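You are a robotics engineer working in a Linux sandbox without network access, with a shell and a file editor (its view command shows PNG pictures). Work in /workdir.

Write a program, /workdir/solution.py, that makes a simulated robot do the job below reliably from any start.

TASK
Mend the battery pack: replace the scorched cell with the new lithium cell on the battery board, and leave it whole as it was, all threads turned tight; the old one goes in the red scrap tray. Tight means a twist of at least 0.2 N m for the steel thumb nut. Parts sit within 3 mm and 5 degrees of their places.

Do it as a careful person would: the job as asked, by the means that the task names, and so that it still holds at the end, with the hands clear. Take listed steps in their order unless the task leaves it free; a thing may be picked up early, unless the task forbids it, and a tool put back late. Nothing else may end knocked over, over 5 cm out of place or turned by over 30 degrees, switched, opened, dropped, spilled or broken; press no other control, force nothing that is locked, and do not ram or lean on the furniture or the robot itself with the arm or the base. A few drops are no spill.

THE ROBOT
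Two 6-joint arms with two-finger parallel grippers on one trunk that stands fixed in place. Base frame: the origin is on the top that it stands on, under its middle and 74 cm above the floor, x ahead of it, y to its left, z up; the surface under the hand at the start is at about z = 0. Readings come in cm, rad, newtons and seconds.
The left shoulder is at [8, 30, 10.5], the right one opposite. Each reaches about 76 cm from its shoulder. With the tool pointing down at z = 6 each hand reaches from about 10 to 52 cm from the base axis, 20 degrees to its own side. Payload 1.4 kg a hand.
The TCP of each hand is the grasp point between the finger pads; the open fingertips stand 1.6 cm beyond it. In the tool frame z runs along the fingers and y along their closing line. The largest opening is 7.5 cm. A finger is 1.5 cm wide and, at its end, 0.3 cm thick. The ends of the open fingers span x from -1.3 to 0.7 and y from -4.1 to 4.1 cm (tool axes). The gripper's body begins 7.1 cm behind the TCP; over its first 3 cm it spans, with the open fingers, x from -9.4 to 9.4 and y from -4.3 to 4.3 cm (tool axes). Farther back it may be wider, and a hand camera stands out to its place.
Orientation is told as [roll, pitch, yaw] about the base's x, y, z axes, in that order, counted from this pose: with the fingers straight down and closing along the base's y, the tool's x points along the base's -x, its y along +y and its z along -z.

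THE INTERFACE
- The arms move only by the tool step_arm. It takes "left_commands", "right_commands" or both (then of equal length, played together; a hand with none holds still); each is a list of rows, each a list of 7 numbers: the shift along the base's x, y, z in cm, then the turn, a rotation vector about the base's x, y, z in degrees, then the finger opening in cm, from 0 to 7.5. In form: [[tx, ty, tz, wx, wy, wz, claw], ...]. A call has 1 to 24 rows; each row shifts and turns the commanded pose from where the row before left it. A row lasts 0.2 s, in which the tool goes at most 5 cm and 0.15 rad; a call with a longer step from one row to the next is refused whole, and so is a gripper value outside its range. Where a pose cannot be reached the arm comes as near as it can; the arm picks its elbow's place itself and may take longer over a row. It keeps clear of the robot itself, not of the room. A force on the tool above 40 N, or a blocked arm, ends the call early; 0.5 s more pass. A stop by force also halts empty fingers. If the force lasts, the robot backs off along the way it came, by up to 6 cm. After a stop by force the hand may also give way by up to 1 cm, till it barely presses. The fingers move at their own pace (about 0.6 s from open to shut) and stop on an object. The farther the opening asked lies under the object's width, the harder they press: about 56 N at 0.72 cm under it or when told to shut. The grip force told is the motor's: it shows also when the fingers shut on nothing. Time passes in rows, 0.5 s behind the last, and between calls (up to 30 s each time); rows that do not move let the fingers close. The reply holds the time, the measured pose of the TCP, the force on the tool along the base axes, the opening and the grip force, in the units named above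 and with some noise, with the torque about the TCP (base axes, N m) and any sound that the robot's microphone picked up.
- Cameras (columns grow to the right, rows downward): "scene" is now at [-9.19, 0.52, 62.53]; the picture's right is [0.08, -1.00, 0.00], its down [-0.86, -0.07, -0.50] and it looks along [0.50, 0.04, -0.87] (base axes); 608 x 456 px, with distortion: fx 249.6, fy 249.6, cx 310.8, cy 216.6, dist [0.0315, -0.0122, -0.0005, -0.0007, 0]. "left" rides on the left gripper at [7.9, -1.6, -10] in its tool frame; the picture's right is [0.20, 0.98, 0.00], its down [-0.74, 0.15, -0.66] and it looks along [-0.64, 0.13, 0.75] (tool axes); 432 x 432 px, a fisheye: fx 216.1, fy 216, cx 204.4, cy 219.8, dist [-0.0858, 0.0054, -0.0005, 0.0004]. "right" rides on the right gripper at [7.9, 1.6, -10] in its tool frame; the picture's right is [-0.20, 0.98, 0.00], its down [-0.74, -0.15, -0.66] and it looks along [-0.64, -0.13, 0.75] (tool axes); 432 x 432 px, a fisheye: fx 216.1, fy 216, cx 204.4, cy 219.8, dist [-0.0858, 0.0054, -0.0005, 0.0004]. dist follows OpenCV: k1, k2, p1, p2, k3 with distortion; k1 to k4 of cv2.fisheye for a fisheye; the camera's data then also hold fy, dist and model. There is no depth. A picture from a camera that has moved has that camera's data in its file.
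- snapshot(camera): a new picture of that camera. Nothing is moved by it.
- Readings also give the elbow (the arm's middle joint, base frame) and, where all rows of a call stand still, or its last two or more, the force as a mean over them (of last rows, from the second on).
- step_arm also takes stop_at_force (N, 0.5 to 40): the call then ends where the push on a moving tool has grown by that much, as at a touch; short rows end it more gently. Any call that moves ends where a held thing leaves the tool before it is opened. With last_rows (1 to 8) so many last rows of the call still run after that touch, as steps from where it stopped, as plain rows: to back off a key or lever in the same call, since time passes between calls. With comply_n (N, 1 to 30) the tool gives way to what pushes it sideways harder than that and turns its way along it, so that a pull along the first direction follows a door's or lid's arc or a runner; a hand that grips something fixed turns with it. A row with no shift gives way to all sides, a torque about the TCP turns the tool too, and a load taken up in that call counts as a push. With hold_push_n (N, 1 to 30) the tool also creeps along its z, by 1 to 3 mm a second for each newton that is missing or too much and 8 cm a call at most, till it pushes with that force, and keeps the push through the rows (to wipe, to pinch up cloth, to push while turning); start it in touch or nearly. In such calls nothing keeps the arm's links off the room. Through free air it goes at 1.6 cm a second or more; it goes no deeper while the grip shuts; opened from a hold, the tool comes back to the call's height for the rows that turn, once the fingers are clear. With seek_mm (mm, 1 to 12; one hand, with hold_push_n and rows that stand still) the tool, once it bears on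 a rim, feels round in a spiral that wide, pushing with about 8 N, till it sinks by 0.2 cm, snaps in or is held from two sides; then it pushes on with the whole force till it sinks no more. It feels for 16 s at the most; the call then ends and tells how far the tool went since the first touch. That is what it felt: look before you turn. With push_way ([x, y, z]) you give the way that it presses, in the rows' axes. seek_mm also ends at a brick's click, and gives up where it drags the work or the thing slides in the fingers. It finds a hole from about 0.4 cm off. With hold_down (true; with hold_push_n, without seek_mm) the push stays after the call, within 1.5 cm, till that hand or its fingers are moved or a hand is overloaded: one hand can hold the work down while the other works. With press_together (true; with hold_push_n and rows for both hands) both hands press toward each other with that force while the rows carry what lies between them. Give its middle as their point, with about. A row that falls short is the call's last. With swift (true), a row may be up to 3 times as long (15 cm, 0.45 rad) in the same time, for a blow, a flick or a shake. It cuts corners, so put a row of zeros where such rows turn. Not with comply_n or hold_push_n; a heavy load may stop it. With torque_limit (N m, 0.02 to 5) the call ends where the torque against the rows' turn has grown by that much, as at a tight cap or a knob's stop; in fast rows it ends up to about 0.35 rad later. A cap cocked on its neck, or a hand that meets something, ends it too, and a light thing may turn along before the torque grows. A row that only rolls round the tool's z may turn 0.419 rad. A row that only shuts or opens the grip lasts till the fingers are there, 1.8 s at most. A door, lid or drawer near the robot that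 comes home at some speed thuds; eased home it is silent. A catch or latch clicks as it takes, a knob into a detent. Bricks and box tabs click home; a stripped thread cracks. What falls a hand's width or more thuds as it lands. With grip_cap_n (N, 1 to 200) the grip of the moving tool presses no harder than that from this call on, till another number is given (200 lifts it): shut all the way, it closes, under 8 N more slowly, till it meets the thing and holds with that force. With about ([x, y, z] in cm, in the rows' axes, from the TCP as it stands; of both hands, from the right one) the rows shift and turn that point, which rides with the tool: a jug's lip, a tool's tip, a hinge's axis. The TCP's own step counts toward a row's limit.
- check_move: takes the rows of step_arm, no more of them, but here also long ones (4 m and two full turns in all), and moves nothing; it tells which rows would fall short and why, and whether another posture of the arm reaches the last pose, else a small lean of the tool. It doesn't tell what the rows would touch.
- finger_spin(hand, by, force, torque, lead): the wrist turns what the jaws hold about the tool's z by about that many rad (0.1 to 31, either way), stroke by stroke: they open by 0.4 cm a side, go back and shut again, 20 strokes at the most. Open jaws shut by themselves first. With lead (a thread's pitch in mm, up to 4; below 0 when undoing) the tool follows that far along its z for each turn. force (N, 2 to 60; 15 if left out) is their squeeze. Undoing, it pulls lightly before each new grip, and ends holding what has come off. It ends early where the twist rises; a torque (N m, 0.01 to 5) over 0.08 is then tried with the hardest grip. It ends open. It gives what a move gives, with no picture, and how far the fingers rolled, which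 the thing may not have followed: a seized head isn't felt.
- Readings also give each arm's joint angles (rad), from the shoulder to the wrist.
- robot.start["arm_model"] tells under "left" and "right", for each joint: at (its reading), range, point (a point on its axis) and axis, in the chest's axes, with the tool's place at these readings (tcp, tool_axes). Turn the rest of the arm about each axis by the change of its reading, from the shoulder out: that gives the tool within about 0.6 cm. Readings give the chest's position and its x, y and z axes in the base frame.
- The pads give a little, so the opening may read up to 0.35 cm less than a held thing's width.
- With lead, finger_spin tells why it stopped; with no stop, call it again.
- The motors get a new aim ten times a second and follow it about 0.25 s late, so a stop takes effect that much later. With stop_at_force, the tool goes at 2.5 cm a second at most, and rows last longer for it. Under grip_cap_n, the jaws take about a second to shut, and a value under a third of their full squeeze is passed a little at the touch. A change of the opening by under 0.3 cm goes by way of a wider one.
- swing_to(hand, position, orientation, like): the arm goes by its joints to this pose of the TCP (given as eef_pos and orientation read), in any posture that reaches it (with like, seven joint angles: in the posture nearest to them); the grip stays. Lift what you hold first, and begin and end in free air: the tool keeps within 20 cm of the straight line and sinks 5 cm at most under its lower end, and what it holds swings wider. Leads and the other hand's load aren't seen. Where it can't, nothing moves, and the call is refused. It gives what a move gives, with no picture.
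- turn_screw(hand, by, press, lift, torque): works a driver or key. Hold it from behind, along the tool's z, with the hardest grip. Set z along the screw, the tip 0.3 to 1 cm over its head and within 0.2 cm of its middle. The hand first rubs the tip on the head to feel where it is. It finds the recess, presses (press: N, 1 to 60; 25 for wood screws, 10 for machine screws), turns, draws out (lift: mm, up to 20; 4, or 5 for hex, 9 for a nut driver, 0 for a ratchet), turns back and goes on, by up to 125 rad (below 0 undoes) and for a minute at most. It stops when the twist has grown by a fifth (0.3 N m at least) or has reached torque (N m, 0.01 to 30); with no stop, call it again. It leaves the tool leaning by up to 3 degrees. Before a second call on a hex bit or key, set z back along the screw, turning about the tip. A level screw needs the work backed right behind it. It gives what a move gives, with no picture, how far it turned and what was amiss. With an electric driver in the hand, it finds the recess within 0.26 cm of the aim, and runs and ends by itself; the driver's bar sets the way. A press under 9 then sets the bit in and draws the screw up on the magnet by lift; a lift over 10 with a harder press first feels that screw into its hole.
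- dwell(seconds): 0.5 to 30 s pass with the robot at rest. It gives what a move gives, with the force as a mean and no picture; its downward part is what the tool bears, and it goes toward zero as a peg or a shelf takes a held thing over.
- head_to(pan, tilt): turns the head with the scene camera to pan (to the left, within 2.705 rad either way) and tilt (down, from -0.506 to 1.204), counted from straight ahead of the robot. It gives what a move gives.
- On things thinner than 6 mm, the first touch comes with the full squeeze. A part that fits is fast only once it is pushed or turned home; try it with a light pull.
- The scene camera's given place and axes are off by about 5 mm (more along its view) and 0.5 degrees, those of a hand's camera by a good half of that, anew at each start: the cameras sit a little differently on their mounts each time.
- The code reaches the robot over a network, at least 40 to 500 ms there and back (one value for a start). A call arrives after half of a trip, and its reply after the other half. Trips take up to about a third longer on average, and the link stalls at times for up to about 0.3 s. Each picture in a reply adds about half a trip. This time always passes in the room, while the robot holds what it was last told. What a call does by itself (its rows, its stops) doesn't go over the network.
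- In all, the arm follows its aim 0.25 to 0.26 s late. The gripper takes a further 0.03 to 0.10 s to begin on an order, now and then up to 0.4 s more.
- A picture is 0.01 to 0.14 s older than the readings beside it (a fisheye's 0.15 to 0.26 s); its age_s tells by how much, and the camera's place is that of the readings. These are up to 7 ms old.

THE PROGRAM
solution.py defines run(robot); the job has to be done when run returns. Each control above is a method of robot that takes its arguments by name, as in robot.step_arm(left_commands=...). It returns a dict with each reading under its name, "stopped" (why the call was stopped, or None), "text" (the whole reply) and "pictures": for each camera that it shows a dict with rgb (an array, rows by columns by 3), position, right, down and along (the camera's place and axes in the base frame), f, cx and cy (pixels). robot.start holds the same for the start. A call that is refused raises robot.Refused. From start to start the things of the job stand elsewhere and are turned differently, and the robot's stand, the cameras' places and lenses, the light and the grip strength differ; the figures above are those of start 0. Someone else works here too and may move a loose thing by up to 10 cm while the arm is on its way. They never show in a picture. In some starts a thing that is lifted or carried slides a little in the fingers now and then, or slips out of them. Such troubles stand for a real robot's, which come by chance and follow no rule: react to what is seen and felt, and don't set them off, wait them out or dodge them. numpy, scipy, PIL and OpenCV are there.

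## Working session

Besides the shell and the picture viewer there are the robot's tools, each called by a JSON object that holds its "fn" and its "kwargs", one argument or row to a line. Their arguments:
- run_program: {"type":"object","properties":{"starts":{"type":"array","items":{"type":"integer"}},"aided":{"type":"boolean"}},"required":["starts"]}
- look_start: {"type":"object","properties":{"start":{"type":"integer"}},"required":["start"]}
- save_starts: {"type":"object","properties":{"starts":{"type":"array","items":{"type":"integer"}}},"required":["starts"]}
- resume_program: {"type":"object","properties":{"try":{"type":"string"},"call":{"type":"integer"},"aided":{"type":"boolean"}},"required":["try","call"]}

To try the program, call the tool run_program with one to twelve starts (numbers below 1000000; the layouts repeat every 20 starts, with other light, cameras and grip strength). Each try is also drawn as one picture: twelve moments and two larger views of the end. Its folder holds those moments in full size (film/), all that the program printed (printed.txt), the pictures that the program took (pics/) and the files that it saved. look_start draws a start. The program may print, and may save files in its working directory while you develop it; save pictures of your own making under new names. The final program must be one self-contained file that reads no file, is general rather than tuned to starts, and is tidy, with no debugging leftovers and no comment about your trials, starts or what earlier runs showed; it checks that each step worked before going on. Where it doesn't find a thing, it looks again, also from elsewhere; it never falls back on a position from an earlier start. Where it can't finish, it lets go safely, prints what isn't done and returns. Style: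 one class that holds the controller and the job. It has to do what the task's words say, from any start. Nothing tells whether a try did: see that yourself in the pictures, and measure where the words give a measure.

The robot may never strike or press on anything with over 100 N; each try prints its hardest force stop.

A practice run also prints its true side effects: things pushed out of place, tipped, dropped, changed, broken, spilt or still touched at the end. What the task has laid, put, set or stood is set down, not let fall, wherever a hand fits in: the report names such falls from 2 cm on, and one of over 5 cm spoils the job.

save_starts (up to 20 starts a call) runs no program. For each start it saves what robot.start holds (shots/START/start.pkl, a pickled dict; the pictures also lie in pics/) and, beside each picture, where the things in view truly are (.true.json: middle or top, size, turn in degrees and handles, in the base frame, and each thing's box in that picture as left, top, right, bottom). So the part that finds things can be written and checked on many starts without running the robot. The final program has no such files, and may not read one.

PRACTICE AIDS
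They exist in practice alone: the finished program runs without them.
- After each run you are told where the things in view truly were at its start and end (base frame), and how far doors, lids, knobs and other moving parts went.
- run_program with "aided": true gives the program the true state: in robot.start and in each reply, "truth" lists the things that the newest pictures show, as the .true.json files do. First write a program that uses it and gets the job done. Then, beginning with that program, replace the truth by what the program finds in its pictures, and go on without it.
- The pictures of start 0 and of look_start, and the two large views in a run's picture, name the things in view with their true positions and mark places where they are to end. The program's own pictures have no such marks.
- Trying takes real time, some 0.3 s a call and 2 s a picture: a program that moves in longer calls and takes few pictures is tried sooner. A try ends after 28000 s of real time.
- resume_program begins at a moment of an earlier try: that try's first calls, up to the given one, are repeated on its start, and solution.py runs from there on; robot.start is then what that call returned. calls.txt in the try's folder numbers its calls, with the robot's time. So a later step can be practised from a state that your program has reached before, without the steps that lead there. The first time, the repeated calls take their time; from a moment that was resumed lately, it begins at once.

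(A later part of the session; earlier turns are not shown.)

```bash
cd /workdir; ls; ls dev dev/old; wc -l dev/*.py dev/old/*.py; sed -n 1,330p dev/sol.py
```

```text
__pycache__
dev
kin.py
mont.py
pics
runs
shots
show.sh
solution.py
start0
v
zoom.py
dev:
__pycache__
ba.py
cam.py
dev.py
fing.pkl
fing.py
kerr.py
ld.py
off.py
old
plog.py
poses.pkl
poses2.pkl
sol.py
stiff.py
t1.py
t10.py
t11.py
t12.py
t13.py
t14.py
t15.py
t16.py
t17.py
t2.py
t3.py
t4.py
t5.py
t6.py
t7.py
t8.py
t9.py
tb.py
vis.py

dev/old:
core.py
dbg.py
dev.py
job.py
ld.py
    57 dev/ba.py
    28 dev/cam.py
   115 dev/dev.py
    46 dev/fing.py
    33 dev/kerr.py
    19 dev/ld.py
     7 dev/off.py
     5 dev/plog.py
  1010 dev/sol.py
    13 dev/stiff.py
    19 dev/t1.py
    21 dev/t10.py
     7 dev/t11.py
    19 dev/t12.py
    11 dev/t13.py
    18 dev/t14.py
    11 dev/t15.py
    25 dev/t16.py
    17 dev/t17.py
    45 dev/t2.py
    19 dev/t3.py
    44 dev/t4.py
    11 dev/t5.py
     6 dev/t6.py
     4 dev/t7.py
    11 dev/t8.py
    12 dev/t9.py
    15 dev/tb.py
   174 dev/vis.py
   667 dev/old/core.py
    37 dev/old/dbg.py
    52 dev/old/dev.py
   401 dev/old/job.py
    17 dev/old/ld.py
  2996 total
from types import SimpleNamespace as Record

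import cv2
import numpy as np
from numpy.linalg import inv, norm
from scipy.spatial.transform import Rotation
from scipy.special import expit

# Lengths are in cm. The board frame has its origin on the desk under the middle of the pack,
# x away from the robot and y along the row of cells. A pose is a 4 x 4 matrix.
MAT_TOP = 1.0
MAT = ((-12, -36, 0), (18, 36, MAT_TOP))
PLATE = ((-4.2, -9.5, 1), (4.2, 9.5, 1.55))
BASE = ((-1.56, -8, 1.6), (1.56, 8, 2.15))
SOCKETS = ((-1.5, -5.1, 2.2), (1.5, 5.1, 3.4))
PLUG = ((-3.35, -6.77, 1.55), (-1.85, -5.23, 2.4))
STAND = ((-2.63, -26.62, 1), (.63, -17.38, 2.6))
RESTS = (((6.5, -16, 1), (11.5, -15, 2)), ((6.5, -25, 1), (11.5, -24, 2)))
POST_Y, POST_TOP, STUD_TOP = 6.8, 8.7, 10.5
SLOT_Y, SLOT_FLOOR = (3.6, 1.2, -1.2, -3.6), 2.2
POSTS = [((-.5, y - .5, 2.4), (.5, y + .5, POST_TOP)) for y in (POST_Y, -POST_Y)]
STUDS = [((-.3, y - .3, POST_TOP), (.3, y + .3, STUD_TOP)) for y in (POST_Y, -POST_Y)]
BAR_TOP, THREAD_TURNS, THREAD_PITCH = 9.7, 6, .1
STRIPS = [((-.41, a, .5), (.41, b, .56)) for a, b in ((-5.65, -2.98), (-1.81, 1.81), (2.98, 5.65))]    # on the bar
TRAY_FLOOR = 1.4
CLEAR = 12.5    # what moves across the board stays above this height

# Outline of one finger in the tool frame, with y counted from its pad.
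FINGER_TIP = 1.65
FINGER_OUTER = ((.58, .385, 1.29), (.66, .755, -1.18), (.71, 1.627, -3.41))
FINGER_INNER = ((-1.2, .1, 1.29), (-2.13, .1, .09), (-3.09, .1, -1.41), (-4.41, .1, -3.41))
TOOL_DOWN = np.diag([-1., 1., -1.])
JOINTS = [0, 1, 3, 4, 5, 6]
TIP = np.array([-.2, 0, FINGER_TIP])
PLAY = np.array([.007, .014, .013, .009, .010, .011])    # joint lag from friction, rad
LEVER = np.array([33., 30., 33., 19., 17., 8.])          # tool travel for a joint's rad
STIFFNESS = np.array([80., 80., 80., 10., 10., 10.])     # N m for a joint's rad
SPIN_LEAN = np.radians(9.3)                              # at this lean the wrist stands over the fingertips
STROKE = 3.4
ALL_YAWS = np.arange(-np.pi, np.pi, np.pi / 12)

# Colour classes that lie on the inner side of an edge.
ANY, BLUE, NOT_BLUE, ORANGE, YELLOW, DARK, RED, GREEN, WRAP, NOT_WRAP = range(10)

# Kinds of things: half sizes, colour class, roundness about z, and the lean and depth of the fingers on it.
# A cell's z points to its plus end.
NUT = Record(half=np.array([1.3, 1.3, .7]), colour=ANY, round=True, lean=SPIN_LEAN, depth=.95)
CELL = Record(half=np.array([.9, .9, 3.25]), colour=WRAP, round=True, lean=.4, depth=1.7)
BAR = Record(half=np.array([1.3, 8.2, .5]), colour=ANY, round=False, lean=.25, depth=.65)
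TRAY = Record(half=np.array([4.5, 6., 1.4]), colour=RED, round=False)


def pose(R=None, p=(0, 0, 0)):
    T = np.eye(4)
    if R is not None:
        T[:3, :3] = R[:3, :3]
    T[:3, 3] = p
    return T


def shift(x=0., y=0., z=0.):
    return pose(p=(x, y, z))


def turn(v):
    return cv2.Rodrigues(np.array(v, float))[0]


def rotvec(R):
    return Rotation.from_matrix(R[:3, :3]).as_rotvec()


def apply(T, points):
    return np.asarray(points, float) @ T[:3, :3].T + T[:3, 3]


def unit(v):
    return v / (norm(v, axis=-1, keepdims=True) + 1e-12)


def gap(A, B):
    """The shift and the turn that lead from pose B to pose A."""
    return np.r_[A[:3, 3] - B[:3, 3], rotvec(A[:3, :3] @ B[:3, :3].T)]


def moved(T, step):
    return pose(turn(step[3:]) @ T[:3, :3], T[:3, 3] + step[:3])


def nudge(x, pivot=(0, 0, 0)):
    """A small shift x[:3] and a turn x[3:6] about the pivot."""
    R = turn(x[3:6])
    return pose(R, np.add(x[:3], pivot) - R @ pivot)


def spin(yaw):
    return pose(turn([0, 0, yaw]))


def lattice(*axes):
    return np.stack(np.meshgrid(*axes, indexing='ij'), -1).reshape(-1, len(axes)).astype(float)


def tool_pose(p, yaw=0., lean=0.):
    """Fingers down at p, turned by yaw and leant about their closing line."""
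    return pose(turn([0, 0, yaw]) @ turn([0, -lean, 0]) @ TOOL_DOWN, p)


def camera_pose(pic):
    u, _, vt = np.linalg.svd(np.array([pic['right'], pic['down'], pic['along']]).T)
    return pose(u @ vt, pic['position'])


def project(pic, points):
    x, y, z = np.moveaxis(points, -1, 0)
    k = pic['dist']
    if pic['model'] == 'fisheye':
        r = np.hypot(x, y) + 1e-12
        angle = np.minimum(np.arctan2(r, z), 1.8)
        scale = angle * np.polyval([*k[3::-1], 1], angle ** 2) / r
        u, v = x * scale, y * scale
    else:
        a, b = x / np.maximum(z, 1e-3), y / np.maximum(z, 1e-3)
        r2 = np.minimum(a * a + b * b, 3)
        scale = 1 + r2 * (k[0] + r2 * (k[1] + r2 * k[4]))
        u = a * scale + 2 * k[2] * a * b + k[3] * (r2 + 2 * a * a)
        v = b * scale + 2 * k[3] * a * b + k[2] * (r2 + 2 * b * b)
    return np.stack([pic['f'] * u + pic['cx'], pic['fy'] * v + pic['cy']], -1)


def sample(image, pixels):
    flat = np.clip(pixels, -9, 9999).reshape(-1, 2).astype(np.float32)
    grid = np.pad(flat, ((0, 256 - len(flat) % 256), (0, 0))).reshape(-1, 256, 2)
    values = cv2.remap(image, grid, None, cv2.INTER_LINEAR).reshape(-1, *image.shape[2:])
    return values[:len(flat)].reshape(pixels.shape[:-1] + image.shape[2:])


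# An outline is an array with one row for each point: place, tangent, outward way, colour class.
def line(a, b, outward, colour, step):
    a, b = np.asarray(a, float), np.asarray(b, float)
    n = max(1, int(norm(b - a) / step))
    points = a + (np.arange(n)[:, None] + .5) / n * (b - a)
    return np.hstack([points, np.tile([*unit(b - a), *outward, colour], (n, 1))])


def arc(radius, z, colour, n, middle=0., span=2 * np.pi, y=0.):
    angle = middle + span * ((np.arange(n) + .5) / n - .5)
    c, s, zero = np.cos(angle), np.sin(angle), np.zeros(n)
    return np.stack([radius * c, y + radius * s, zero + z, -s, c, zero, c, s, zero, zero + colour], 1)


def box_outline(box, eye, colour, step):
    """The silhouette of a box from eye or, with no eye, the rim of its top."""
    low, high = np.array(box, float)
    rows = []
    for i, j, k in ((0, 1, 2), (1, 0, 2), (2, 0, 1)):
        for sj, sk in ((-1, -1), (-1, 1), (1, -1), (1, 1)):
            outward = np.zeros(3)
            outward[j], outward[k] = sj, sk
            a = np.where(outward > 0, high, low)
            b = a.copy()
            a[i], b[i] = low[i] + .15, high[i] - .15
            if eye is None:
                wanted, outward[2] = i != 2 and sk > 0, 0
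            else:
                wanted = (sj * (eye[j] - a[j]) > 0) != (sk * (eye[k] - a[k]) > 0)
            if wanted and b[i] > a[i]:
                rows.append(line(a, b, outward, colour, step))
    return np.vstack(rows)


def cylinder_outline(radius, half, eye, colour):
    """The silhouette of a cylinder about z from eye."""
    facing = np.arctan2(eye[1], eye[0])
    side = np.arccos(min(1, radius / (norm(eye[:2]) + 1e-9)))
    rows = []
    for z in (half, -half):
        if eye[2] / z > 1:
            rows.append(arc(radius, z, colour, 16, facing + np.pi, 2 * (np.pi - side) - .2))
        elif side > .2:
            rows.append(arc(radius, z, colour, 14, facing, 2 * side - .3))
            rows[-1][:, 8] = np.sign(z)
    for angle in (facing - side, facing + side) if side > .2 else ():
        way = np.array([np.cos(angle), np.sin(angle), 0])
        rows.append(line(radius * way - [0, 0, half - .1], radius * way + [0, 0, half - .1], way, colour, .25))
    return np.vstack(rows)


def outline_of(kind, eye):
    if not kind.round:
        rows = box_outline((-kind.half, kind.half), eye, kind.colour, .3)
        if kind is TRAY:    # it narrows toward its foot
            rows[:, :2] *= 1 - .035 * (kind.half[2] - rows[:, 2:3])
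        elif eye[2] > 2:
            rows = np.vstack([rows, *[box_outline(strip, None, ORANGE, .2) for strip in STRIPS]])
        return rows
    radius, _, half = kind.half
    rows = cylinder_outline(radius, half, eye, kind.colour)
    if kind is NUT and abs(eye[2]) > 2:
        face = np.copysign(half, eye[2])
        rows = np.vstack([rows, arc(.3, face, ANY, 12), arc(radius, face, ANY, 10, np.arctan2(eye[1], eye[0]), 2.)])
    return rows


def marks_of(kind):
    """Groups of points on and around a thing, each with the colour class that it should show."""
    x, y, z = kind.half
    if kind is CELL:
        ring = arc(2.1, 0, ANY, 8)[:, :3]
        return [(lattice([0], [0], [-3.1, -2.4, -1.7, -1]), GREEN), (arc(.6, 2.6, ANY, 6)[:, :3], RED),
                (np.vstack([ring - [0, 0, 2], ring + [0, 0, 2]]), NOT_WRAP)]
    if kind is NUT:
        return [(arc(.7, z, ANY, 8)[:, :3], NOT_BLUE), (arc(2.4, 0, ANY, 12)[:, :3], BLUE)]
    around = box_outline((-kind.half - [1, 1, 0], kind.half + [1, 1, -z]), None, ANY, 2.5)[:, :3]
    if kind is BAR:
        return [(lattice([-.85, .85], np.linspace(-7.6, 7.6, 7), [z]), DARK), (around, BLUE)]
    return [(box_outline((.9 * -kind.half, .9 * kind.half), None, ANY, 2.5)[:, :3], RED), (around, NOT_WRAP)]


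def carried(T, outline):
    return np.hstack([apply(T, outline[:, :3]), outline[:, 3:6] @ T[:3, :3].T, outline[:, 6:9] @ T[:3, :3].T,
                      outline[:, 9:]])


def hidden(points, eye, box):
    """Which points lie in the box, or behind it as seen from eye."""
    way, ends = eye - points + 1e-9, []
    for margin in (.12, -.04):
        a, b = (np.array(box[0]) - margin - points) / way, (np.array(box[1]) + margin - points) / way
        ends += [np.minimum(a, b).max(-1), np.maximum(a, b).min(-1)]
    near, far, inner_near, inner_far = ends
    return (near < 1) & ((near < far) & (near > 0) | (inner_near < inner_far) & (inner_far > 0))


def hull(width):
    """Points on the gripper in the tool frame."""
    fingers = [lattice(np.linspace(back, .7, 3), [-width / 2 - thick, -width / 2, width / 2, width / 2 + thick], [z])
               for z, back, thick in ((FINGER_TIP, -1, .35), (0, -2.2, .6), (-1.5, -3.1, .9), (-3.4, -4.4, 1.7),
                                      (-5.4, -5.5, 2.7))]
    return np.vstack([*fingers, lattice(np.linspace(-9.4, 10.4, 11), np.linspace(-4.3, 4.3, 5), [-7.1])])


def corners(kind, step=99.):
    return lattice(*[np.linspace(-h, h, 2 + int(2 * h / step)) for h in kind.half])


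def height(kind, T):
    """Half the height of a thing at pose T."""
    if kind.round:
        return np.hypot(*T[2, :2]) * kind.half[0] + abs(T[2, 2]) * kind.half[2]
    return abs(T[2, :3]) @ kind.half


def yaw_of(T):
    """The turn of a pose's y axis about the upright."""
    return np.arctan2(-T[0, 1], T[1, 1])


def wrapped(angle):
    return (angle + np.pi) % (2 * np.pi) - np.pi


class PackMender:
    """Sees, moves and mends. A step that does not work out raises RuntimeError."""

    def __init__(self, robot):
        self.robot = robot
        self.board = None
        self.hands = [self.make_hand(name, side) for name, side in (('left', 1), ('right', -1))]
        self.pack = self.pack_place = np.eye(4)
        self.things = []
        self.bar = self.add('contact bar', BAR, shift(z=BAR_TOP - BAR.half[2]))
        self.nuts = [self.add(f'{side} nut', NUT, shift(0, y, BAR_TOP + NUT.half[2]))
                     for side, y in (('right', -POST_Y), ('left', POST_Y))]
        self.cells = [self.add('cell', CELL, shift(0, y, SLOT_FLOOR + CELL.half[2])) for y in SLOT_Y]
        self.new, self.tray = self.add('new cell', CELL), self.add('scrap tray', TRAY)
        self.take(robot.start)

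    def add(self, name, kind, seat=None):
        """A thing has a pose T on the board (None while unknown) and, while it sits on the pack, a seat there."""
        thing = Record(name=name, kind=kind, seat=seat, place=seat, T=seat, turns=0.)
        self.things.append(thing)
        return thing

    # ---------------------------------------------------------------- pictures

    def make_view(self, pic, T):
        """Colour maps of a picture, balanced on the mat. T leads from the board to the camera."""
        rgb = pic['rgb'].astype(np.float32)
        log = np.log(cv2.GaussianBlur(rgb, (0, 0), .8) + 6)
        free = np.zeros(rgb.shape[:2], np.float32)
        free[3:-3, 3:-3] = 1
        if pic['model'] == 'fisheye':
            rows, columns = np.indices(free.shape)
            free *= np.hypot(columns - pic['cx'], rows - pic['cy']) < .97 * pic['f']
        grid = project(pic, apply(T, [(x, y, MAT_TOP) for x in range(-10, 17, 2) for y in range(-34, 35, 2)]))
        tones = sample(log, grid)[sample(free, grid) > .9]
        if len(tones) < 10:
            tones = log[free > 0]
        tones = tones[tones[:, 1] >= np.percentile(tones[:, 1], 30)]
        blueness = tones[:, 2] - tones[:, 0]
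        mat = np.median(tones[blueness >= np.median(blueness)], 0)
        r, g, b = np.moveaxis(log - mat, 2, 0)
        blue = expit((.17 - np.hypot(b - r, 1.5 * (b - g))) / .03) * expit((g + .75) / .1)
        red = expit((r - g - .48) / .06) * expit((b - g + .32) / .04)
        green = expit((g - r - .2) / .06) * expit((g - b - .13) / .03)
        maps = {BLUE: blue, NOT_BLUE: 1 - blue, RED: red, GREEN: green,
                WRAP: np.maximum(red, green), NOT_WRAP: 1 - np.maximum(red, green),
                ORANGE: expit((r - b - .85) / .08) * expit((r - g - .48) / .05),
                YELLOW: expit((g - b - .55) / .08) * expit((.45 - r + g) / .05),
                DARK: expit((-g - .4) / .1)}
        balanced = cv2.GaussianBlur(rgb, (0, 0), .6) * (100 / np.exp(mat))
        return Record(pic=pic, T=T, rgb=balanced, maps=maps, free=free, lens=free, log=log - mat)

    def find_edges(self, view, outline, reach, free):
        """For each point of an outline (camera frame) the nearest fitting edge, within reach pixels."""
        points = outline[:, :3]
        at = project(view.pic, points)
        along = unit(project(view.pic, points + .02 * outline[:, 3:6]) - at)
        outward = project(view.pic, points + .02 * outline[:, 6:9]) - at
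        across = along[:, ::-1] * [1, -1]
        across *= np.sign((outward * across).sum(1))[:, None]
        steps = np.arange(-reach - 2, reach + 2.1, .5)
        scan = at[:, None] + steps[:, None] * across[:, None]
        colour = sum(sample(view.rgb, scan + d * along[:, None]) for d in (-1, 0, 1)) / 3
        slope = norm(colour[:, 5:-3] - colour[:, 3:-5], axis=2)
        fitting = np.ones_like(slope)
        for kind in set(outline[:, 9].astype(int)) - {ANY}:
            member = sample(view.maps[kind], scan[outline[:, 9] == kind])
            fitting[outline[:, 9] == kind] = member[:, :-8] - member[:, 8:]
```

```bash
cd /workdir; sed -n 330,680p dev/sol.py
```

```text
            fitting[outline[:, 9] == kind] = member[:, :-8] - member[:, 8:]
        peak = np.zeros(slope.shape, bool)
        peak[:, 1:-1] = (slope[:, 1:-1] >= slope[:, :-2]) & (slope[:, 1:-1] > slope[:, 2:])
        score = fitting * np.sqrt(slope) / (1 + (steps[4:-4] / reach) ** 2 / 2)
        score *= peak & (fitting > .3) & (slope > 3)
        i, j = np.arange(len(points)), np.clip(score.argmax(1), 1, score.shape[1] - 2)
        a, b, c = slope[i, j - 1], slope[i, j], slope[i, j + 1]
        offset = steps[4:-4][j] + np.clip(.25 * (a - c) / (a - 2 * b + c - 1e-6), -.25, .25)
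        seen = sample(free, at) > .9
        return at + offset[:, None] * across, across, seen & (score.max(1) > 0), seen

    def align(self, view, place, outlines, spread, reaches, free=None):
        """Fits unknowns x, each within about its spread, so that outlines lie on the picture's edges.

        place(x) gives a pose (body to camera) for each body, outlines one function of the eye for each."""
        spread = np.array(spread, float)
        loose, x = np.flatnonzero(spread), np.zeros(len(spread))

        def miss(x):
            points = np.vstack([apply(T, part[:, :3]) for T, part in zip(place(x), parts)])
            return ((project(view.pic, points[found]) - hit[found]) * across[found]).sum(1)

        for reach in reaches:
            parts = [outline(inv(T)[:3, 3]) for T, outline in zip(place(x), outlines)]
            rows = np.vstack([carried(T, part) for T, part in zip(place(x), parts)])
            hit, across, found, seen = self.find_edges(view, rows, reach, view.free if free is None else free)
            for scale in (reach / 2, reach / 3, reach / 5, reach / 5):
                e = miss(x)
                J = np.stack([(miss(x + 1e-4 * np.eye(len(x))[k]) - e) / 1e-4 for k in loose], 1)
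                weight = 1 / (1 + (e / scale) ** 2) / (2 * scale) ** 2
                H = J.T @ (J * weight[:, None]) + np.diag(spread[loose] ** -2)
                x[loose] -= np.linalg.solve(H, J.T @ (weight * e) + x[loose] / spread[loose] ** 2)
        e, doubt, good = miss(x), np.zeros(len(x)), found.copy()
        doubt[loose], good[found] = np.sqrt(np.diag(inv(H))), abs(e) < .8
        cuts = np.cumsum([len(part) for part in parts])[:-1]
        return Record(T=place(x)[0], poses=place(x), x=x, doubt=doubt, good=good.sum(),
                      share=good.sum() / max(1, seen.sum()),
                      each=[(g.sum(), s.sum()) for g, s in zip(np.split(good, cuts), np.split(seen, cuts))])

    def solids(self, *but):
        """The pose and the box of everything known on the mat."""
        solids = [(np.eye(4), box) for box in (STAND, *RESTS)]
        solids += [(self.pack, box) for box in (PLATE, SOCKETS, PLUG, *POSTS, *STUDS)]
        return solids + [(thing.T, (-thing.kind.half, thing.kind.half)) for thing in self.things
                         if thing.T is not None and all(thing is not other for other in but)]

    def in_sight(self, points, eye, *but):
        """Which points no known thing hides from eye."""
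        keep = np.ones(points.shape[:-1], bool)
        for frame, box in self.solids(*but):
            keep &= ~hidden(apply(inv(frame), points), apply(inv(frame), eye), box)
        return keep

    def unhidden(self, T, rows, eye, *but):
        return rows[self.in_sight(apply(T, rows[:, :3]), apply(T, eye), *but)]

    def thing_outline(self, thing, T, eye):
        return self.unhidden(T, outline_of(thing.kind, eye), eye, thing)

    def board_outline(self, eye):
        rows = [box_outline(MAT, None, BLUE, 1.)] + [box_outline(box, eye, NOT_BLUE, .5) for box in (STAND, *RESTS)]
        return self.unhidden(np.eye(4), np.vstack(rows), eye)

    def pack_outline(self, eye):
        base = box_outline(BASE, eye, ORANGE, .35)
        base = base[(abs(base[:, 1]) > 5.3) | (base[:, 2] < BASE[0][2] + .01)]
        rows = np.vstack([box_outline(PLATE, None, NOT_BLUE, .4), base, box_outline(PLUG, eye, YELLOW, .3)])
        seated = [carried(thing.seat, self.thing_outline(thing, thing.T, apply(inv(thing.seat), eye)))
                  for thing in self.things if thing.seat is not None]
        return np.vstack([self.unhidden(self.pack, rows, eye), *seated])

    def locate(self, view, guess, spread, reaches, pivot):
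        """Fits the camera's pose over the board and the pack's place on it."""
        def place(x):
            T = guess @ nudge(x, pivot)
            return T, T @ self.pack @ nudge(x[6:])
        return self.align(view, place, (self.board_outline, self.pack_outline),
                          [*spread, .25, .25, 0, 0, 0, .025], reaches)

    def finger_outline(self, width):
        rows = []
        for side in (-1, 1):
            for corners, outward, step in ((FINGER_OUTER, side, .2), (FINGER_INNER, -side, .25)):
                corners = (np.array(corners) + [0, width / 2, 0]) * [1, side, 1]
                rows += [line(a, b, (0, outward, 0), ANY, step) for a, b in zip(corners, corners[1:])]
            a, b = np.array([(.58, width / 2 + y, FINGER_TIP) for y in (.14, .22)]) * [1, side, 1]
            rows.append(line(a, b, (0, 0, 1), ANY, .02))
        return np.vstack(rows)

    def mask_gripper(self, view, hand):
        """Takes the hand's own fingers and body out of the picture's free area."""
        mask = np.zeros(view.free.shape, np.uint8)
        finger = np.array([(.6, 0, FINGER_TIP), (.6, .33, FINGER_TIP), (-1, 0, FINGER_TIP), (-1, .33, FINGER_TIP),
                           *FINGER_OUTER, *FINGER_INNER, (.8, 0, -6.5), (.8, 2.7, -5), (.8, 2.7, -7), (-6, 0, -7)])
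        parts = [(part + [0, hand.width / 2, 0]) * [1, side, 1]
                 for part in (finger[[0, 1, 2, 3, 4, 5, 7, 8, 9]], finger[[5, 6, 8, 9, 10, 11, 12, 13, 14]])
                 for side in (-1, 1)]
        parts += [np.array([(x, y + dy, z) for x in (-5, 1) for dy in (0, 2.5) for z in (-5.3, -14)])
                  for y in (-5, -2.5, 0, 2.5)]
        for part in parts:
            pixels = project(view.pic, apply(hand.mount, part))
            cv2.fillConvexPoly(mask, cv2.convexHull(np.round(pixels).astype(np.int32)), 1)
        view.free = view.lens * (1 - cv2.dilate(mask, np.ones((7, 7), np.uint8)))

    def board_score(self, view, poses):
        """How well the mat's blue agrees with each of these board-to-camera poses."""
        rim = np.vstack([box_outline(MAT, None, 1, 1.5), box_outline(PLATE, None, -1, .8),
                         box_outline(STAND, None, -1, .8)])
        points = np.vstack([rim[:, :3] - .9 * rim[:, 6:9], rim[:, :3] + .9 * rim[:, 6:9]])
        blue = cv2.GaussianBlur(view.maps[BLUE], (0, 0), 1.5)
        pixels = project(view.pic, np.einsum('nij,kj->nki', poses[:, :3, :3], points) + poses[:, None, :3, 3])
        inner, outer = np.split(sample(blue, pixels), 2, axis=1)
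        seen = np.minimum(*np.split(sample(view.free, pixels), 2, axis=1))
        return ((inner - outer) * seen * rim[:, 9]).sum(1)

    def find_board(self, pic):
        """The board's pose in the base frame from a picture of the scene camera, or None."""
        eye = inv(camera_pose(pic))
        view = self.make_view(pic, eye @ shift(30, 0))
        best = np.array([32., 0., 0.])
        for span, step in (((16, 24, .3), (1.5, 1.5, .1)), ((1.5, 1.5, .08), (.5, .5, .02))):
            grid = np.stack(np.meshgrid(*[np.arange(-a, a + 1e-6, b) for a, b in zip(span, step)]), -1)
            grid = best + grid.reshape(-1, 3)
            poses = np.array([eye @ pose(turn([0, 0, yaw]), (x, y, 0)) for x, y, yaw in grid])
            pick = self.board_score(view, poses).argmax()
            best = grid[pick]
        view = self.make_view(pic, poses[pick])
        fit = self.locate(view, view.T, [2, 2, 1, .015, .015, .1], (5, 3, 2, 1.5), (0, 0, 0))
        if fit.good < 90 or fit.share < .35:
            return None
        found = inv(eye) @ fit.T
        return pose(turn([0, 0, rotvec(found)[2]]), [*found[:2, 3], 0])

    def look(self, hand, touching=False):
        """Takes a picture with the hand's camera and learns from it where the hand truly is."""
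        pic = self.robot.snapshot(camera=hand.name)['pictures'][hand.name]
        view = self.make_view(pic, hand.mount @ inv(self.where(hand)))
        self.mask_gripper(view, hand)
        self.carry(hand)
        tcp = self.where(hand)[:3, 3]
        fit = None
        if hand.sights:
            fit = self.locate(view, view.T, [.5] * 3 + [.03] * 3, (7, 4, 2, 1.5), tcp)
        if fit is None or fit.share < .6:
            steps = np.radians(np.arange(-8, 8.1, 1.6))
            poses = np.array([view.T @ nudge([0, 0, 0, *angles], tcp) for angles in lattice(steps, steps, steps)])
            best = poses[self.board_score(view, poses).argmax()]
            wide = self.locate(view, best, [1.] * 3 + [.05] * 3, (12, 8, 5, 3, 2, 1.5), tcp)
            if fit is None or wide.good > fit.good:
                fit = wide
        view.located = fit.good >= 80 and fit.share >= .5 and fit.doubt[:3].max() < .35
        if view.located:
            view.T = fit.T
            if fit.each[1][0] > 50:
                self.pack = inv(fit.T) @ fit.poses[1]
            if not touching:
                self.learn(hand, inv(fit.T) @ hand.mount)
            self.carry(hand)
        view.tool = inv(view.T) @ hand.mount
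        return view

    def carry(self, hand):
        """Moves the poses of things along with the hand and the pack."""
        if hand.load is not None:
            hand.load.T = self.where(hand) @ hand.grip
        for thing in self.things:
            if thing.seat is not None:
                thing.T = self.pack @ thing.seat

    def calibrate(self, hand):
        """Finds how the camera sits on the hand from the open fingers in its picture."""
        view = self.look(hand)
        fit = self.align(view, lambda x: [hand.mount @ nudge(x, inv(hand.mount)[:3, 3])],
                         [lambda eye: self.finger_outline(hand.width)], [.4] * 3 + [.005] * 3,
                         (12, 7, 4, 2, 1.5), view.lens)
        if not view.located or fit.share < .7:
            return False
        hand.mount, hand.sights = fit.T, []
        self.learn(hand, inv(view.T) @ hand.mount)
        return True

    # ---------------------------------------------------------------- the arms

    def make_hand(self, name, side):
        start = self.robot.start
        model = start['arm_model'][name]
        chest = pose(np.array(start['chest axes']).T, start['chest position'])
        hand = Record(name=name, side=side, zero=np.array(model['at'])[JOINTS], limits=np.array(model['range'])[JOINTS],
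                      points=apply(chest, model['point'])[JOINTS],
                      axes=unit(np.array(model['axis'])[JOINTS] @ chest[:3, :3].T),
                      tool=chest @ pose(turn(rotvec(np.array(model['tool_axes']).T)), model['tcp']),
                      errors=np.zeros(9), sights=[], sag=np.zeros(6), play=PLAY.copy(), load=None, grip=None,
                      claw=7.5, away=False)
        hand.q = hand.zero.copy()
        hand.command = self.read_pose(start, name)
        hand.mount = inv(camera_pose(start['pictures'][name])) @ hand.command
        return hand

    def read_pose(self, reply, name):
        R = Rotation.from_euler('xyz', reply[name + '_orientation']).as_matrix()
        return pose(R @ TOOL_DOWN, reply[name + '_eef_pos'])

    def chain(self, hand, q):
        """The tool's pose in the base frame at these joint angles, and its Jacobian."""
        T, axes, points = np.eye(4), [], []
        for axis, point, angle in zip(hand.axes, hand.points, q - hand.zero):
            axes.append(T[:3, :3] @ axis)
            points.append(apply(T, point))
            R = turn(axis * angle)
            T = T @ pose(R, point - R @ point)
        T = T @ hand.tool
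        return T, np.hstack([np.cross(axes, T[:3, 3] - points), axes]).T

    def model(self, hand, q, exact=True):
        """The tool's true pose in the board frame at these joint readings, and its Jacobian."""
        T, J = self.chain(hand, q + hand.errors[:6])
        to_board = inv(self.board)
        T = shift(*hand.errors[6:]) @ to_board @ T
        if exact and hand.sights:
            age = np.arange(len(hand.sights))[::-1]
            far = (((hand.sight_q - q) * [1, 1, 1, 1, 1, .4]) ** 2).sum(1)
            weight = 1 / (far + .004 * (1 + np.minimum(age, 8))) ** 2
            T = moved(T, weight @ hand.rests / (weight.sum() + 1 / .2 ** 2))
        return T, np.kron(np.eye(2), to_board[:3, :3]) @ J

    def where(self, hand):
        return self.model(hand, hand.q)[0]

    def learn(self, hand, true):
        """Fits the joints' offsets and the arm's place to all sights; the rest belongs to the last one."""
        hand.sights.append((hand.q.copy(), true))
        weight = 1 / np.array([.15] * 3 + [.008] * 3)
        prior = 1 / np.array([.035] * 6 + [1., 1., .3])
        for _ in range(2):
            A, b = [np.diag(prior)], [-prior * hand.errors]
            for q, seen in hand.sights:
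                T, J = self.model(hand, q, exact=False)
                A.append(np.hstack([J, np.eye(6)[:, :3]]) * weight[:, None])
                b.append(gap(seen, T) * weight)
            hand.errors = hand.errors + np.linalg.lstsq(np.vstack(A), np.concatenate(b), rcond=None)[0]
        hand.sight_q = np.array([q for q, _ in hand.sights])
        hand.rests = np.array([gap(seen, self.model(hand, q, exact=False)[0]) for q, seen in hand.sights])
        self.carry(hand)

    def offset(self, hand, p):
        """The level way from the arm's upright axis to p."""
        return (p - apply(inv(self.board), hand.points[0]))[:2]

    def bearing(self, hand, p):
        return np.arctan2(*self.offset(hand, p)[::-1])

    def reaches(self, hand, goal):
        q = self.solve(hand, goal)
        off = gap(goal, self.model(hand, q)[0])
        return norm(off[:3]) < .1 and norm(off[3:]) < .02 and abs(hand.limits.T - q).min() > .06

    def solve(self, hand, goal, q=None, wrist=False):
        """Joint readings that bring the tool to the goal's place, and as near to its turn as they can."""
        low, high = hand.limits[:, 0] + .03, hand.limits[:, 1] - .03
        if q is None:
            bearing, q = self.bearing(hand, goal[:3, 3]), hand.zero.copy()
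            q[0] = (bearing + yaw_of(self.board)) * np.sign(hand.axes[0, 2])
            q[5] = wrapped(yaw_of(goal) - bearing) * np.sign(hand.axes[5, 2])
        q = np.clip(q, low, high)
        weight = np.array([1., 1., not wrist, 2., 2., 2.])
        for _ in range(40):
            T, J = self.model(hand, q)
            A, e = J * weight[:, None], gap(goal, T) * weight
            loose = np.array([True, not wrist, not wrist, True, True, True])
            for _ in range(3):
                step = np.zeros(6)
                step[loose] = np.linalg.solve(A[:, loose].T @ A[:, loose] + .02 * np.eye(loose.sum()),
                                              A[:, loose].T @ e)
                stuck = ((q >= high) & (step > 0)) | ((q <= low) & (step < 0))
                if not stuck.any():
                    break
                loose &= ~stuck
            q = np.clip(q + step * min(1, .4 / (abs(step).max() + 1e-9)), low, high)
            if abs(step).max() < 1e-4:
                break
        return q

    def take(self, reply):
        """Keeps the readings of a reply."""
        for hand in self.hands:
            if hand.name + '_eef_pos' in reply:
                hand.q = self.joints_for(hand, self.read_pose(reply, hand.name),
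                                         np.array(reply[hand.name + '_joint angles'])[JOINTS])
                hand.width = reply[hand.name + '_gripper_width']
                hand.squeeze = reply[hand.name + '_grip_force']
                hand.force = np.array(reply[hand.name + '_contact_force'])
                hand.moment = np.array(reply[hand.name + '_moment'])
        return reply

    def joints_for(self, hand, T, q):
        """The joint readings near q at which the tool's pose reads T."""
        for _ in range(3):
            now, J = self.chain(hand, q)
            q = q + np.linalg.lstsq(J, gap(T, now), rcond=1e-4)[0]
        return q

    def play(self, hand, aims, claw=None, **options):
        """Sends the motors through these joint aims, one row each. Returns whether nothing stopped them."""
        if claw is not None:
            hand.claw = claw
        low, high = hand.limits[:, 0] + .005, hand.limits[:, 1] - .005
        poses = [hand.command] + [self.chain(hand, np.clip(q, low, high))[0] for q in aims]
        rows = []
        for a, b in zip(poses, poses[1:]):
            step = gap(b, a)
            n = int(max(norm(step[:3]) / 4.5, norm(step[3:]) / .148)) + 1
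            rows += [[*(step[:3] / n).tolist(), *np.degrees(step[3:] / n).tolist(), hand.claw]] * n
        hand.command, done = poses[-1], True
        for first in range(0, len(rows), 24):
            reply = self.take(self.robot.step_arm(**{hand.name + '_commands': rows[first:first + 24]}, **options))
            if reply['stopped'] or 'out of reach' in reply['text']:
                hand.command, done = self.read_pose(reply, hand.name), False
                self.take(self.robot.dwell(seconds=.6))
                break
        thing = hand.load
        if thing is not None and hand.width < 2 * thing.kind.half[0] - .5:
            hand.load, thing.T = None, None
            raise RuntimeError(f'the {thing.name} slipped out of the fingers')
        return done

    def rest(self, hand, claw=None, rows=1, **options):
        """Lets the joints stay where they are, free of strain, while the fingers move."""
        self.play(hand, [hand.q + hand.sag] * rows, claw, **options)

    def preload(self, hand, q, push):
        """How far the aims must lie off the joints for the tool to bear down with push newtons."""
        lead = -push * self.chain(hand, q)[1][2] / 100 / STIFFNESS
        return lead + np.sign(lead) * hand.play * [0, 1, 1, 0, 0, 0]

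    def follow(self, hand, path, claw=None, still=2, push=None, **options):
        """Follows a path of joint angles, each aim ahead by the lag that friction will cause.

        In free air (no push) it learns that lag; else it ends bearing down with push newtons."""
        aims, before, way, run = [], hand.q, np.zeros(6), np.zeros(6)
        for q in path:
            now = np.sign(q - before) * (abs(q - before) * LEVER > .04)
            run = np.where(now * run < 0, 0, run) + abs(now) * (q - before)
            way, before = np.where(now == 0, way, now), np.where(now == 0, before, q)
            aims.append(q + hand.sag + way * hand.play)
        aims += [aims[-1]] * still
        if push:
            aims += [path[-1] + hand.sag + self.preload(hand, path[-1], push)] * 3
        done = self.play(hand, aims, claw, **options)
        if done and still and push is None:
            miss = np.clip(path[-1] - hand.q, -.012, .012) * (abs(run) > .03)
            hand.sag = np.clip(hand.sag + .25 * miss, -.05, .05)
```

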